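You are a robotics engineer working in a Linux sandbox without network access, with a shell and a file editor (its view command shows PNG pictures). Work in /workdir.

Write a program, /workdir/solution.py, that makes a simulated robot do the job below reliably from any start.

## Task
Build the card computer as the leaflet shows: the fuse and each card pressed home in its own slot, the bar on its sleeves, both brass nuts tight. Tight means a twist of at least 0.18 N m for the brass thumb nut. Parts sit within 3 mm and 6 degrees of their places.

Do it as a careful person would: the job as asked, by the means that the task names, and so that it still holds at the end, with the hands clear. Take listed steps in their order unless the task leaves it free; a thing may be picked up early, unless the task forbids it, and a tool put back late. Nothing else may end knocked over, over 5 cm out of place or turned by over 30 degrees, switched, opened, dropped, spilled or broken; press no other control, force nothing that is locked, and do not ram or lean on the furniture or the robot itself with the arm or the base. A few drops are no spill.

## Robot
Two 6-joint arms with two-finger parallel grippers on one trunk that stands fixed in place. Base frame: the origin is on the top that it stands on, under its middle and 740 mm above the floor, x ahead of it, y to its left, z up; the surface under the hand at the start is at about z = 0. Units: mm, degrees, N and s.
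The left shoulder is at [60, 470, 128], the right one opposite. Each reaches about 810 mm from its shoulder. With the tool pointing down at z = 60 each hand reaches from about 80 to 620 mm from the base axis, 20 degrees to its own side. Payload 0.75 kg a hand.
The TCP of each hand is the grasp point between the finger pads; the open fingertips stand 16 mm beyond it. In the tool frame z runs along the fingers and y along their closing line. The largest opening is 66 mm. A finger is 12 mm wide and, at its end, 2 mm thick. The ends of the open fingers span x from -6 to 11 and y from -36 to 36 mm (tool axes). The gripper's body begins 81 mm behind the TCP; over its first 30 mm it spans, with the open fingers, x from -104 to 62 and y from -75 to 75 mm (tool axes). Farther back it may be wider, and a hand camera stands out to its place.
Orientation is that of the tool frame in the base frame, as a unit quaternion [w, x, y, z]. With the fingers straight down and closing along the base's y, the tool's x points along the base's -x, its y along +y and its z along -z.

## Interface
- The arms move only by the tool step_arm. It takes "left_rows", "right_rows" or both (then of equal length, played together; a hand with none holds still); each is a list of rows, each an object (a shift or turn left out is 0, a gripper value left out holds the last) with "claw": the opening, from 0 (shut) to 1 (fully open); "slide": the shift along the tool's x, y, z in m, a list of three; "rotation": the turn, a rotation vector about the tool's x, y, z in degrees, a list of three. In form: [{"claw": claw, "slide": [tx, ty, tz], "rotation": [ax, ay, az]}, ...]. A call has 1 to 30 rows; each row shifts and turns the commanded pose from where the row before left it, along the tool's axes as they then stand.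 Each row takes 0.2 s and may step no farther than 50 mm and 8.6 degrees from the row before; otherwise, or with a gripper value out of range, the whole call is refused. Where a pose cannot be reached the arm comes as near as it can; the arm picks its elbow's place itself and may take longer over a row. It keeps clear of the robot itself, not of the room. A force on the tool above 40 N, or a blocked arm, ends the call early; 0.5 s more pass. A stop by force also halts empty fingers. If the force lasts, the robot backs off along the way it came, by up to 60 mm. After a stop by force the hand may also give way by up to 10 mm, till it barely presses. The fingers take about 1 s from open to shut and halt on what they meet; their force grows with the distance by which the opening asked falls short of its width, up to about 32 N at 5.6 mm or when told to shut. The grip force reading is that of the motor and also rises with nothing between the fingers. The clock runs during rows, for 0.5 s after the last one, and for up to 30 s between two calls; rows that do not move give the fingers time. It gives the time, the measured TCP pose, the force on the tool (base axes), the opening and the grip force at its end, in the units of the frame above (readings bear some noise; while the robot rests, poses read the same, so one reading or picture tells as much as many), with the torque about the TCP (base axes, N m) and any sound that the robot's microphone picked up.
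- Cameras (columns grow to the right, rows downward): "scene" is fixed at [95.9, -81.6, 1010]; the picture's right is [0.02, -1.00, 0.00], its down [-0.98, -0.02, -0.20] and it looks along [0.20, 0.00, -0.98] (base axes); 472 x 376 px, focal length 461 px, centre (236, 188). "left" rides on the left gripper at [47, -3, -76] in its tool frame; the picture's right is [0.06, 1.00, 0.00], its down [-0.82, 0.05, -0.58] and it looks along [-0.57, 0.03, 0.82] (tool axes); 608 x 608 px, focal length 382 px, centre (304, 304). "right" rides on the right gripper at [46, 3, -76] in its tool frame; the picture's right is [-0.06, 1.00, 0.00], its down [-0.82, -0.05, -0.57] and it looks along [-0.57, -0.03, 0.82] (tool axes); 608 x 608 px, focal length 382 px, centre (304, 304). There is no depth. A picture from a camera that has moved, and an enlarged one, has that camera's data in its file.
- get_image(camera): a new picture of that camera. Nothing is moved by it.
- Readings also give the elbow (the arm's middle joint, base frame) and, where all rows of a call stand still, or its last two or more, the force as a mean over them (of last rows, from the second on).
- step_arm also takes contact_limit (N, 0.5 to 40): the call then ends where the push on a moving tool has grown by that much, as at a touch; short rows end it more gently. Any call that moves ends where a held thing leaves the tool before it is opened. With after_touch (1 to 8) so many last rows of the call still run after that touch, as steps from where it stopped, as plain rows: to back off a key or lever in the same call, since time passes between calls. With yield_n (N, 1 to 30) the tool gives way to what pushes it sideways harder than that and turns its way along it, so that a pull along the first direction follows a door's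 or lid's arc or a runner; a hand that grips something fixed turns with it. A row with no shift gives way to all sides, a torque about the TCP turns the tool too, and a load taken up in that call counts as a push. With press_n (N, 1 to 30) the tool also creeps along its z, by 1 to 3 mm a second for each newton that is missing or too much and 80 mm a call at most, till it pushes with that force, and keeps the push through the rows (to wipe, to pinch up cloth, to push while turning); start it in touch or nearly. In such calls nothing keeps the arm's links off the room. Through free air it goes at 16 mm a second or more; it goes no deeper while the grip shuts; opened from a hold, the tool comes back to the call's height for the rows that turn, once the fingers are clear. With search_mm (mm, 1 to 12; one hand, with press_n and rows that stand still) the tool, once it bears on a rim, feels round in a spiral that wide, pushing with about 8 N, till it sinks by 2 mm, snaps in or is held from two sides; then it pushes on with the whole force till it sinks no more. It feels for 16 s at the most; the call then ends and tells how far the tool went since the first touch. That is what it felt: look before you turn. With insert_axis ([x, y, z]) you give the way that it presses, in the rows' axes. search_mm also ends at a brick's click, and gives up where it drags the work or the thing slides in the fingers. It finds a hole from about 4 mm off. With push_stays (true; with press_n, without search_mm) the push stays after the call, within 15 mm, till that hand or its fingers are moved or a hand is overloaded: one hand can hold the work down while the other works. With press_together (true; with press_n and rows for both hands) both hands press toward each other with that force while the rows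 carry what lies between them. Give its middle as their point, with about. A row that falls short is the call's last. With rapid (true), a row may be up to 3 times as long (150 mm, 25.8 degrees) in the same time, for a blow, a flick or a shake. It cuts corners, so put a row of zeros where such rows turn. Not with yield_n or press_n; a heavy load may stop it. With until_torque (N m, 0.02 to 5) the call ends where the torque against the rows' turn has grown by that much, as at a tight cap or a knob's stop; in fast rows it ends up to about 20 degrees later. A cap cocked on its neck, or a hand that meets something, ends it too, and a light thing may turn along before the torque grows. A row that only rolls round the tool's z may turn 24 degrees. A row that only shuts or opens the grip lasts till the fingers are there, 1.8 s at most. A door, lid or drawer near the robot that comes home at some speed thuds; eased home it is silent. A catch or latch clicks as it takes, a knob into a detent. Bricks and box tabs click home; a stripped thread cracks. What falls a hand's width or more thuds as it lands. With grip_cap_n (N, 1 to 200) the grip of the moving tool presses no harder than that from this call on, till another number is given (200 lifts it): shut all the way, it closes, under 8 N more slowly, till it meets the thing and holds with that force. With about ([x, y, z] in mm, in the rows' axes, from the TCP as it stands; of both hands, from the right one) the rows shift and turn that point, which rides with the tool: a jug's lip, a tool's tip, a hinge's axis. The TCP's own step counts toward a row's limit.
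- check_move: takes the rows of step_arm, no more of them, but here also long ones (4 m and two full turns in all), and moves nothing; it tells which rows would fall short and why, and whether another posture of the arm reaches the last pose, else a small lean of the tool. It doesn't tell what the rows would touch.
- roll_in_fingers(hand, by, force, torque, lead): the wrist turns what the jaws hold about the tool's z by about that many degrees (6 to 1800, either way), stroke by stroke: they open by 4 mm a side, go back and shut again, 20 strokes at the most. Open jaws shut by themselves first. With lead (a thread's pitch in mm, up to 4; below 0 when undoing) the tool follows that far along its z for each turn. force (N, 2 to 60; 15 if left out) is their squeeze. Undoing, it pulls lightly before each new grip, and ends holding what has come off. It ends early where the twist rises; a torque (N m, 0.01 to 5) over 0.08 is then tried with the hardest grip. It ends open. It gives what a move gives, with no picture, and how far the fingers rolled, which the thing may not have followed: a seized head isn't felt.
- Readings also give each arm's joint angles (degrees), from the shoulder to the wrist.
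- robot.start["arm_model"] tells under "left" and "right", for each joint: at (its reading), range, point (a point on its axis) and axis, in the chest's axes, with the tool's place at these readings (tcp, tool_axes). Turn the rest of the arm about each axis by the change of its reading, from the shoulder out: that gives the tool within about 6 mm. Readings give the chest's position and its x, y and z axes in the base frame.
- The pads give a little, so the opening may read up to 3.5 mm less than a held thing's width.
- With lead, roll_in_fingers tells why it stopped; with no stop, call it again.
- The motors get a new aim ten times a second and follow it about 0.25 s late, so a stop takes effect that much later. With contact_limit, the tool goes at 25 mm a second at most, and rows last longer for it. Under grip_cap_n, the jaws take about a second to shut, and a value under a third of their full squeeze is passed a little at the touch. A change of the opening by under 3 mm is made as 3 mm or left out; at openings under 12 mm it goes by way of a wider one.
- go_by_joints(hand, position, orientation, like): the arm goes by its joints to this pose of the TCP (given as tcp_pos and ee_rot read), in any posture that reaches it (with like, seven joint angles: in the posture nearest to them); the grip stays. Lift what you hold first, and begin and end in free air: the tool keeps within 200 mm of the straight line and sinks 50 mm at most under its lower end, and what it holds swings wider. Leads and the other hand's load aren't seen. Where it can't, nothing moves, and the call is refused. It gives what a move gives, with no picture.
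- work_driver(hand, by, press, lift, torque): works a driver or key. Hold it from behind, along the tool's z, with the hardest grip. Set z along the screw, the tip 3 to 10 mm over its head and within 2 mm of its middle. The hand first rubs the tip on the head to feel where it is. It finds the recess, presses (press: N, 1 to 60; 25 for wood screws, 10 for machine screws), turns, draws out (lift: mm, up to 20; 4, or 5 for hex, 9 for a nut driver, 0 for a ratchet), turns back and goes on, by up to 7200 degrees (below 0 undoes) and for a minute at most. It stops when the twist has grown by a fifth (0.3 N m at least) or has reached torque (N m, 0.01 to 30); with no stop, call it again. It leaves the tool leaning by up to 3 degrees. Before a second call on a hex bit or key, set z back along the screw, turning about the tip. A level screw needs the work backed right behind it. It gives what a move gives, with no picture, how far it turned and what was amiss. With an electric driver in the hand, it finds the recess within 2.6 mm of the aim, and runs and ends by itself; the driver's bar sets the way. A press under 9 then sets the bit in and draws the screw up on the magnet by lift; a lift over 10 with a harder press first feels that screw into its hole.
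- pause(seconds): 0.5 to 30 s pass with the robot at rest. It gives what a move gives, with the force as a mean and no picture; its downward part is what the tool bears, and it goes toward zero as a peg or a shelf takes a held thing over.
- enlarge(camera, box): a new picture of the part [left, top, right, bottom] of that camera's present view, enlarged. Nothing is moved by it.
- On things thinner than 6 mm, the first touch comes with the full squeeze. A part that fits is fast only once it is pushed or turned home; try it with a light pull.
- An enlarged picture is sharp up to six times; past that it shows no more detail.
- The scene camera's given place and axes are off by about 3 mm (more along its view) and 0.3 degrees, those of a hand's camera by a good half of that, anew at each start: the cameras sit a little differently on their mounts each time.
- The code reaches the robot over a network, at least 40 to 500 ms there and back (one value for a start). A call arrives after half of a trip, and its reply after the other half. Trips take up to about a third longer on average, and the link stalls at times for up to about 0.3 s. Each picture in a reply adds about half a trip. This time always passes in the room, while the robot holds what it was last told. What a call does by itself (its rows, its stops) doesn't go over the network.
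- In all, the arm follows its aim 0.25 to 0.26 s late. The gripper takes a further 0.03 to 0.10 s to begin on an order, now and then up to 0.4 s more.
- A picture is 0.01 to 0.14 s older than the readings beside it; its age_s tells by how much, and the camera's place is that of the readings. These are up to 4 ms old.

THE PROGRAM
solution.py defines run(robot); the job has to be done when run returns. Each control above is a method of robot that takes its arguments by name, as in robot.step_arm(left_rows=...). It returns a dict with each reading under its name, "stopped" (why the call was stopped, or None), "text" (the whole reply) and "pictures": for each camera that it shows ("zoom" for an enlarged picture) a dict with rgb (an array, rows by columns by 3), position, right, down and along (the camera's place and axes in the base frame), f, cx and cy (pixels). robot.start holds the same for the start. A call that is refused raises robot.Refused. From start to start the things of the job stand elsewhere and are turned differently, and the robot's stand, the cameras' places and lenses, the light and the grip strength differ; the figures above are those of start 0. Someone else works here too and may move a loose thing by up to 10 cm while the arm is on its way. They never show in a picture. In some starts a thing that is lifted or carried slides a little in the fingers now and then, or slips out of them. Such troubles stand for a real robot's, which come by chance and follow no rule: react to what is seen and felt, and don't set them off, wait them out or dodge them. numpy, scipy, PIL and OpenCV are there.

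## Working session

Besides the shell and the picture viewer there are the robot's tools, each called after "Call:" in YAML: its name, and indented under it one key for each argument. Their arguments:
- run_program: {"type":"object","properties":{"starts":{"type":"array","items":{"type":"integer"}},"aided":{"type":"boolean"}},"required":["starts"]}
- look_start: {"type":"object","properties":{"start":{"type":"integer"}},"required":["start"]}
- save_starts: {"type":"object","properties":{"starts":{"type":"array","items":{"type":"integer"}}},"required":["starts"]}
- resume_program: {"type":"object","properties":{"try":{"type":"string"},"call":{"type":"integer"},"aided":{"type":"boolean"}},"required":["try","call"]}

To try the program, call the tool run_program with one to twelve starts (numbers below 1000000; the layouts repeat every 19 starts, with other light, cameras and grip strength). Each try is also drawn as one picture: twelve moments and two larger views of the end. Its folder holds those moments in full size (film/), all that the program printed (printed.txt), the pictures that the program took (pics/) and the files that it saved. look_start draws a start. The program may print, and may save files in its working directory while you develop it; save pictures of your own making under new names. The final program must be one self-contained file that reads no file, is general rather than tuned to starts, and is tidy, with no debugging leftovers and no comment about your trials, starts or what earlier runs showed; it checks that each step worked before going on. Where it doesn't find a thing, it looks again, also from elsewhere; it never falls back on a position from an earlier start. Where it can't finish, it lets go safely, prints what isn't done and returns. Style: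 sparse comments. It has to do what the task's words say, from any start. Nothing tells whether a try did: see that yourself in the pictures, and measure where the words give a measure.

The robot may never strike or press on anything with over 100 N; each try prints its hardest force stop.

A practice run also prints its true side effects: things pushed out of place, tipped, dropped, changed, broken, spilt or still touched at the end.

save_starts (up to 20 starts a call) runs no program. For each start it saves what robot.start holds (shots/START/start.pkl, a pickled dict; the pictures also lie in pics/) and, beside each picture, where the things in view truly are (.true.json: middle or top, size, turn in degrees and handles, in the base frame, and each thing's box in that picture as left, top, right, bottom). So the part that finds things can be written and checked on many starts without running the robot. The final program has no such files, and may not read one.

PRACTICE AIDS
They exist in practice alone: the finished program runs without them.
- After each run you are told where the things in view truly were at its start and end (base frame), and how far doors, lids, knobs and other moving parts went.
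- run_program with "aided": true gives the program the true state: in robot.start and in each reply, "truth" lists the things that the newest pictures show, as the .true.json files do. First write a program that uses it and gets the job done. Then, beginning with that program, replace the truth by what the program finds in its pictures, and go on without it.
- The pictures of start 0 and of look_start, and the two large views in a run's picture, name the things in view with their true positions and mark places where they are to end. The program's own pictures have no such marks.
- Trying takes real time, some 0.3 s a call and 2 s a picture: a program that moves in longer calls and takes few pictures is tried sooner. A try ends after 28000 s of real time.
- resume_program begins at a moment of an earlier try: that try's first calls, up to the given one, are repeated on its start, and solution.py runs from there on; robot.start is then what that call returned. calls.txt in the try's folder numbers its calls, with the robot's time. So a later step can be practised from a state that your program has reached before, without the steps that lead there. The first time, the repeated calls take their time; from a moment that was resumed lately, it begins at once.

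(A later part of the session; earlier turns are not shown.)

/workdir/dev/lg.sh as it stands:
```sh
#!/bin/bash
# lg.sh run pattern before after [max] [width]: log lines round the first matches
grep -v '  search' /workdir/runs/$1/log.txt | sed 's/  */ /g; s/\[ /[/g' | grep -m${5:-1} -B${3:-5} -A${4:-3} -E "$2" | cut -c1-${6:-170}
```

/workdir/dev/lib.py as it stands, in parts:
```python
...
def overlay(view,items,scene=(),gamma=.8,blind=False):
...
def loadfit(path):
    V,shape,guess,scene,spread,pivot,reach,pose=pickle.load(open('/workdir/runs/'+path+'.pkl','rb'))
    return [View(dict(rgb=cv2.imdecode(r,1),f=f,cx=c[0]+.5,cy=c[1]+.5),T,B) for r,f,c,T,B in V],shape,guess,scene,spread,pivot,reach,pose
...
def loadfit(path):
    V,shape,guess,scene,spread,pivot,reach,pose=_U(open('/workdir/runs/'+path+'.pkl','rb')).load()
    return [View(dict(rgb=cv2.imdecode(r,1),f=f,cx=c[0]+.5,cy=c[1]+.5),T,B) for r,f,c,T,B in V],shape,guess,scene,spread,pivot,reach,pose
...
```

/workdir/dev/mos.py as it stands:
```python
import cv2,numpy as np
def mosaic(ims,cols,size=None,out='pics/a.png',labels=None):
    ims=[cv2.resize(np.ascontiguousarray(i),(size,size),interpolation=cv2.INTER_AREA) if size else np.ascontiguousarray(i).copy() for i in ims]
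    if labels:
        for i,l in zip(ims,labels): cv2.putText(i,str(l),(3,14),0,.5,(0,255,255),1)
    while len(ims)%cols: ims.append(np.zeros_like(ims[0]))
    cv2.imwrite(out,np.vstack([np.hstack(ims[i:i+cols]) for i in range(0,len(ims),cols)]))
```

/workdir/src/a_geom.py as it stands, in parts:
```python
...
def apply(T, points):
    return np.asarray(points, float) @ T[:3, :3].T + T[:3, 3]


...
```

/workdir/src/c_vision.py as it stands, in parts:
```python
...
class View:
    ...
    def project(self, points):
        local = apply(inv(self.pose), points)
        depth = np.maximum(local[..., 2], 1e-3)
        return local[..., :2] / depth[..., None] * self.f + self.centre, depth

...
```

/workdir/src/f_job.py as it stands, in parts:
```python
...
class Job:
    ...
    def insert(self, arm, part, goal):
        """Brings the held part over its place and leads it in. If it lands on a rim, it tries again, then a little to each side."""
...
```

```bash
cd /workdir; grep -v '  search' runs/042_start59/log.txt | sed 's/  */ /g; s/\[ /[/g' | awk -F'[][ ]' '$2>=885 && $2<=1010' | cut -c1-200 | head -60
```

```text
[887 1460s] travel miss [-0.3 5.5 -10.9]
[888 1460s] confirm True 0.92 moved [0.3 0.5 -0.4 -0.4 -0.3 0. ] at [-179.3 47.2 -1. -0.5 -0.3 0. ]
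[890 1465s] settle True 2 [-0.3 0.3 0.4 -0.4 -0.2 -0. ]
[891 1465s] confirm True 0.96 moved [0. -0.4 0.7 -0.4 -0.4 0. ] at [-179.2 46.8 -0.3 -0.9 -0.8 0. ]
[898 1474s] lower 6 [0.2 0.1 -0.4 -0.2 0. -0.1] left 0.4 F 35/2 33/3 29/2 23/3 20/1 19/3 [0. 1.]
[899 1475s] claw 0 22.40 32.60
[903 1480s] lift 4 [-0.2 -1. 15.8 -1.4 0.3 0. ]
[903 1480s] INSERT nut
[906 1490s] watch True [-165.1 197.1 226.9]
[909 1490s] inspect f028 0.89 130 2 held moved [0.6 -0.1 -0.4 -0.6 1.4 0.4] at [-112.3 -4.7 136.5 -2. 0.2 -43.9]
[911 1495s] settle True 2 [-0.4 0.2 -3.1 -0.6 0.2 -0.2]
[914 1495s] inspect f029 0.89 131 2 held moved [-0.3 -0.2 0.4 0.2 -0. -0. ] at [-111.3 -0.1 123.1 0.7 -0.2 -44.8]
[923 1506s] lower 9 [-0.6 -1.2 -10. -0.5 0.3 0.1] left 10.0 F 138/2 134/3 131/1 130/2 128/2 128/12 128/6 128/15 128/11 [1.4 2.4]
[923 1506s] SCREW
[923 1506s] free roll [np.float64(-160.0), np.float64(160.0)]
[925 1510s] roll 160>158.5 [-110.7 1.5 127.8] F [0.8 -2.5 8.4] T 0.05 22.40
[926 1512s] TEXT heard: thud
[927 1516s] roll -160>-161.0 [-113.1 0.3 121.8] F [0.2 -0.8 1.7] T -0.01 65.60
[929 1521s] settle True 2 [0.7 -0.4 0.7 0.1 0.1 0. ]
[930 1523s] claw 0 5.20 32.90
[930 1523s] TROUBLE in screw the fingers lost the nut
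[930 1523s] LET GO nut False
[935 1530s] lift 4 [-0. 0.9 30.5 -0.8 0.3 0.4]
[940 1536s] lift 4 [0.6 -0.1 30.1 0.3 -0.1 1. ]
[940 1536s] SURVEY
[943 1548s] travel miss [-10.8 4.1 1.8]
[973 1600s] found nut[-151 13 8]
[973 1600s] FETCH nut
[973 1600s] plan nut 2.03 right False pick [87.4 16.5 117.5 -44.6 42.9 -77. ] lean 30 put [-0.8 10.1 127.7 45.2 35.3 81.5] lean 30 [90.9 -287.8 0. 0. 0. 45. ]
[977 1614s] locate right False [0. -0. -0. 0. -0. -0.]
[977 1614s] confirm True 0.91 moved [-1.3 0.3 -2.3 -0.1 0. 0. ] at [-152.2 13.2 -3. 0.1 0. 0. ]
[980 1621s] settle True 3 [1.2 0.5 0.1 0.3 0. 0.1]
[981 1621s] confirm True 0.89 moved [0.1 0.1 -2.6 -0. 0. 0. ] at [-152.1 13.3 -5.6 0. 0.1 0. ]
[990 1632s] lower 8 [-1. -0.9 -4. -0.2 0.2 -0.1] left 3.9 F 34/3 30/3 25/3 19/2 16/8 15/10 15/11 15/5 [-3.4 2.5]
[996 1640s] lift 5 [-0.9 -0.3 32.6 -1.1 0.9 -0.3]
[996 1640s] plan nut None
[999 1646s] confirm True 0.83 moved [0.1 0.1 0.9 -0. 0. 0. ] at [-152.1 13.4 -4.6 0. 0.1 0. ]
[1000 1649s] settle True 1 [-0.8 0.5 -0.4 -0.3 -0.2 0.2]
[1001 1649s] confirm True 0.87 moved [-0.2 -0.1 -0.6 -0. -0. 0. ] at [-152.2 13.3 -5.3 -0. 0.1 0. ]
```

```bash
cd /workdir; grep -v '  search' runs/042_start59/log.txt | sed 's/  */ /g; s/\[ /[/g' | awk -F'[][ ]' '$2>=1221 && $2<=1375' | grep -v "lift\|settle\|locate" | cut -c1-150 | awk 'NR<22 || NR%3==0' | head -48; ls runs/042_start59/*.txt runs/042_start59/*.json 2>/dev/null
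```

```text
[1221 1978s] TROUBLE in fetch the nut could not be picked up
[1221 1978s] LET GO nut False
[1225 1984s] SURVEY
[1228 1995s] travel miss [-12.4 2.3 2. ]
[1256 2043s] found nut[-153 11 10]
[1256 2043s] FETCH nut
[1256 2043s] plan nut 4.03 right False pick [82.7 18.4 109.4 -27.3 50.8 98.1] lean 20 put [5. 10.4 122.4 24.9 37.5 -75.2] lean 20 [90.9 -288.1 0. 0. 0
[1260 2057s] confirm True 0.81 moved [-1. 1.7 -3.4 0.1 -0.7 -0. ] at [-153.6 13. -2.4 0.1 -0.6 -0. ]
[1263 2062s] confirm True 0.81 moved [0.3 0.3 -0.9 -0.1 -0.2 -0. ] at [-153.3 13.3 -3.3 0. -0.8 -0. ]
[1272 2073s] lower 8 [-0.5 -0.5 -1.8 -0.2 0.4 -0.1] left 1.7 F 38/2 33/2 28/2 20/1 19/12 19/12 19/11 19/10 [-3.1 -0.8]
[1273 2075s] claw 0 24.00 33.20
[1277 2080s] SET DOWN nut [90.9 -288.1 0. 0. 0. 60. ]
[1280 2093s] travel miss [-9.6 -4.6 -7.3]
[1290 2106s] lower 8 [-1.2 0.4 -1.9 0.1 0.2 0.2] left 1.9 F 29/1 26/2 20/2 19/5 19/5 19/7 19/10 19/6 [2.3 -0.3]
[1295 2114s] FETCH nut
[1295 2114s] plan nut 0.13 right True pick [13.8 15.6 111.7 -2. 51.4 13.4] lean 0 put [67. 12.2 95.3 -1.8 71.1 6.6] lean 0 
[1299 2122s] confirm True 0.78 moved [1.1 1.4 -2.6 0.1 -0.7 -0. ] at [92.1 -286.8 -2.6 -0.3 -0.6 60. ]
[1302 2127s] confirm True 0.81 moved [0.3 0.1 -0.7 -0. -0.6 -0. ] at [92.4 -286.7 -3.2 -0.6 -1.1 60. ]
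[1308 2135s] lower 5 [-0.3 -0.5 -0.3 -0.2 -0.1 -0.1] left 0.3 F 37/2 31/2 26/3 20/2 16/4 [1.8 -0.3]
[1309 2137s] claw 0 24.00 33.00
[1313 2142s] INSERT nut
[1324 2159s] inspect f031 0.65 138 2 held moved [0. -0.2 0.4 -0.3 -0.2 0. ] at [-112.4 0.4 120.9 0.5 -0.3 119.7]
[1331 2168s] free roll [np.float64(-160.0), np.float64(160.0)]
[1339 2186s] claw 0 22.00 33.40
[1345 2202s] claw 0 22.40 32.70
[1351 2219s] claw 0 22.00 33.50
[1357 2235s] claw 0 22.40 32.90
[1363 2252s] claw 0 22.40 32.70
[1369 2268s] claw 0 22.40 33.10
[1375 2285s] claw 0 22.40 33.00
runs/042_start59/calls.txt
runs/042_start59/joints.txt
runs/042_start59/log.txt
runs/042_start59/printed.txt
```

```bash
cd /workdir; dev/lg.sh 042_start62 "cannot rise" 7 1 1 230; echo; dev/lg.sh 042_start73 "doesn't go home" 8 16 1 200 | grep -v "lift\|settle"; echo;  dev/lg.sh 042_start75 "no clear way" 12 22 1 200 | grep -v "lift\|settle\|claw"
```

```text
[362 575s] inspect f009 0.89 204 2 held moved [0.1 -0.3 0.2 -0.5 -0.2 0.2] at [-46.6 0.7 78.5 -0.6 -1.1 0.1]
[364 581s] settle True 2 [-0.2 -0. -0.3 0.3 -0.2 0.1]
[367 581s] inspect f010 0.91 203 2 held moved [0.3 -0. -0.2 0.7 0.7 -0.4] at [-48.9 1.3 55.5 0.4 1. -0.2]
[380 599s] lower 13 [0.4 0. -0.4 -0.1 -0.1 0.2] left 0.2 F 127/2 120/1 119/2 119/6 118/10 112/2 100/3 97/8 96/6 96/12 94/16 90/20 90/7 [-0.3 2.7]
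[386 608s] lift 5 [-0.5 -0.3 31.2 1.7 -0.5 0.3]
[386 608s] PRESS memory card
[387 610s] TEXT left hand out of reach, approached as far as the arm can: row 8 (row 8: the arm is stretched; short by 4.0 mm and 0.0 degrees)
[388 611s] TROUBLE in travel the left arm cannot rise
[388 611s] LET GO memory card False

[706 1044s] watch True [111.8 261.4 229.9]
[709 1044s] inspect f020 0.89 159 2 held moved [-0.9 -0.1 1.8 -0.2 -0. 0.1] at [110.2 3. 133.1 -0.9 1. -30.2]
[715 1051s] inspect f021 0.87 159 2 held moved [-0.2 -0.1 0.1 0. -0.1 0. ] at [110.9 -0. 120. 0.1 0.3 -30. ]
[735 1077s] lower 20 [-0.4 -0.3 0.5 -0. 0.1 -0.5] left -0.5 F 170/3 163/2 157/3 149/3 143/3 136/3 128/4 122/2 115/5 109/4 101/3 93/4 88/4 87/8 [-0.9 -1.2]
[744 1085s] fit f022 0.69 153 2 at [112. 0.2 12.5 0.3 -0.3 -30. ]
[744 1085s] home False
[744 1085s] TROUBLE in install the sleeve doesn't go home
[744 1085s] LET GO sleeve False
[753 1097s] SURVEY
[785 1156s] found sle[112 0 50] sle[86 249 45] bar[-4 -163 18] nut[-222 -106 9] nut[-179 25 10]
[785 1156s] SNAP i8
[785 1156s] FETCH sleeve
[785 1156s] plan sleeve 4.73 right True pick [45.4 41.2 64.9 38.3 49.4 121.8] lean 40 put [80. -8.9 140.3 -53.2 45.8 -70.6] lean 40 
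[788 1172s] TEXT right hand out of reach, approached as far as the arm can: row 17 (row 17: the arm is stretched; short by 3.0 mm and 0.0 degrees)
[789 1173s] TROUBLE in travel the right arm was stopped on its way (out of reach)
[789 1173s] LET GO sleeve False
[792 1176s] TEXT right hand out of reach, approached as far as the arm can: row 1 (row 1: the arm is stretched; short by 5.0 mm and 0.0 degrees)
[793 1177s] SURVEY
[824 1237s] found sle[85 251 46] bar[-5 -163 18] nut[-222 -106 9] nut[-179 26 9]
[824 1237s] FETCH sleeve

[531 865s] FETCH fuse
[531 865s] plan fuse 3.20 right True pick [86. 54.2 54.4 8. 27.2 0.2] lean 45 put [95.8 6.4 135.2 -49.9 61.1 -40. ] lean 45 
[536 884s] travel miss [0.7 2. 14.7]
[537 884s] locate right False [-0. 0. 0. -0. -0. -0.]
[537 884s] confirm True 0.73 moved [-0.9 -0.7 -0.2 1.5 -0.3 -0.5] at [-208.1 399.5 4.2 70.9 69.9 -68.7]
[541 892s] locate right False [0. -0. 0. 0. 0. -0.]
[541 892s] confirm True 0.77 moved [-0.1 -0.3 -0.4 0.2 0.2 0. ] at [-208.1 399.2 3.8 70.9 70.2 -68.8]
[555 910s] lower 13 [0.8 -0.8 -1.2 -0.1 0.1 0.2] left 0.9 F 43/1 39/2 32/1 27/2 23/2 22/1 19/2 18/2 18/7 18/6 18/11 18/10 18/8 [-0.5 5.9]
[561 918s] INSERT fuse
[561 918s] TROUBLE in travel no clear way for the right arm
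[561 918s] LET GO fuse True
[562 921s] SET DOWN fuse [-207.2 400.3 4.4 69.3 69.3 -69.3]
[564 924s] inspect f014 0.83 65 1 held moved [-0.9 -0.1 -0. -0.1 -1.8 0.1] at [-207.2 400.9 37.4 70.6 70.9 -68.1]
[573 937s] lower 7 [-1.1 -0.8 -5. -0.3 0. -0.2] left 4.9 F 27/2 22/1 19/3 19/4 18/6 18/6 18/5 [0.7 3.1]
[583 951s] SURVEY
[614 1010s] found fus[-205 390 4] sle[41 241 46] sle[41 287 45] bar[-19 -131 18] nut[-208 -40 8] nut[-189 69 8]
[614 1010s] FETCH fuse
[614 1010s] plan fuse 19.41 right True pick [86.1 53.9 55.5 7.1 25.8 -1. ] lean 46 put [93.1 4.1 134.9 -45.8 58.1 -45.8] lean 40 
[618 1028s] locate right False [0. 0. 0. 0. -0. -0.]
[618 1028s] confirm True 0.72 moved [-0.7 1.4 -0.4 3.2 0.8 -0.4] at [-205.9 401.3 3. 68.5 67.9 -68.6]
[618 1028s] plan fuse 8.62 right False pick [86.2 58.5 43.3 5.7 40.2 1.3] lean 39 put [15. 16.4 122.9 15. 80.6 -163.7] lean 40 [-51.2 -224.2 4.4 0. 90. 0. ]
[621 1037s] travel miss [-1.5 0.5 -12.9]
[622 1037s] locate right False [0. 0. -0. -0. 0. -0.]
[622 1037s] confirm True 0.92 moved [0.1 -0.3 -0. 2.4 1.2 -0.4] at [-205.8 401. 2.9 70. 70.3 -68.6]
[625 1042s] locate right False [0. 0. 0. -0. 0. 0.]
[625 1042s] confirm False 0.68 moved [0. 0. 0. 0. 0. 0.] at [-205.8 401. 2.9 70. 70.3 -68.6]
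[625 1042s] TROUBLE in fetch the fuse is not where it was
```

```bash
cd /workdir; for s in 61 62 68; do grep -v '  search' runs/042_start$s/log.txt | sed 's/  */ /g; s/\[ /[/g' | grep -E -B2 "not where|found" | grep -E "confirm|found|not where" | cut -c1-190 | tail -n +2; echo; done; awk '$1>=385 && $1<=388 {print $1,$2,$4,$5,$6,$7,$8,"|",$10,$11,$12,$13,$14}' runs/042_start62/joints.txt;  awk '$1>=786 && $1<=794 {print $1,$2,$4,$5,$6,$7,$8,"|",$10,$11,$12,$13,$14}' runs/042_start73/joints.txt; cat runs/04*/joints.txt runs/039*/joints.txt | awk '$3==0{print $6}' | sort -n | head -5 | tr '\n' ' '; dev/lg.sh 042_start59 "come tight" 7 0 1 150
```

```text
[501 771s] confirm False 0.62 moved [0. 0. 0. 0. 0. 0.] at [-197.4 99. 4.4 -26.4 89.4 30.2]
[501 771s] TROUBLE in fetch the fuse is not where it was
[536 831s] found fus[-226 30 4] sle[110 211 45] sle[111 165 46] bar[1 -148 18] nut[-209 -39 8] nut[-150 -222 9]

[428 683s] found mem[-48 0 82] pro[35 161 72] fus[-44 265 5] sle[106 260 46] sle[105 214 46] bar[-36 -143 18] nut[-156 -20 8] nut[-225 -183 9]
[528 843s] confirm True 0.84 moved [-39.4 -5. 0.7 -3.3 -1.4 -0.2] at [-110.8 247.9 4.2 -57.1 78.3 55.5]
[528 843s] TROUBLE in fetch the fuse is not where it was
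[564 911s] found fus[-108 258 5] sle[106 260 46] sle[104 214 46] bar[-66 -139 18] nut[-225 -183 8] nut[-156 -19 9]
[1027 1719s] confirm False 0.64 moved [0. 0. 0. 0. 0. 0.] at [-156.2 -19.5 -0.4 -0. -0. 0. ]
[1027 1719s] TROUBLE in fetch the nut is not where it was
[1063 1786s] found nut[-156 -19 8]

[847 1366s] confirm False 0.07 moved [0. 0. 0. 0. 0. 0.] at [-152.6 8.6 0.1 -0.1 0. -0. ]
[847 1366s] TROUBLE in fetch the nut is not where it was
[882 1431s] found nut[-225 -53 9] nut[-189 -85 9]

385 1 75.436 33.731 65.139 12.91 44.466 | 75.409 35.527 65.447 12.43 44.503
386 1 75.406 33.324 64.057 12.608 45.925 | 75.438 35.016 64.487 12.054 45.95
388 1 75.405 45.341 12.978 8.71 84.543 | 75.412 45.926 13.39 8.701 84.622
789 0 44.642 45.604 15.198 28.18 87.983 | 44.661 47.05 13.711 28.034 88.898
14.576 18.157 18.157 18.251 18.251 [1432 2445s] roll -160>-161.6 [-112.6 -3. 122. ] F [-1.2 -2.7 -3. ] T 0.00 65.60
[1433 2447s] settle True 1 [0.3 0.1 -0.8 0.2 -0.3 -0.6]
[1434 2449s] claw 0 22.40 33.10
[1435 2455s] roll 160>157.9 [-111.9 -0.3 121.2] F [0.7 3. 10.6] T 0.07 22.40
[1438 2461s] roll -160>-161.1 [-112.5 -3. 122.9] F [1. -0.1 0.2] T -0.04 66.00
[1439 2464s] settle True 1 [0.5 0.5 1. 0.1 0.1 -0.1]
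[1440 2465s] claw 0 22.40 32.80
[1440 2465s] TROUBLE in screw the nut doesn't come tight
```

```bash
cd /workdir/dev; cat > /tmp/t.py <<'EOF'
import sys; sys.path.insert(0,'/workdir/dev')
from lib import *
ims=[]
for n in ('042_start61/x501','042_start62/x1027','042_start75/x625','042_start75/x667'):
    V,shape,guess,scene,spread,pivot,reach,pose=loadfit(n); v=V[0]
    px=tuple(map(float,v.project(apply(pose,shape.pieces[0].points.mean(0)))[0]))
    ims.append(cv2.resize(cv2.getRectSubPix(overlay(v,[(shape,pose)],scene),(200,200),px),(330,330)))
cv2.imwrite('/tmp/m.jpg',np.hstack(ims))
EOF
python3 /tmp/t.py
```

```text
(no output)
```

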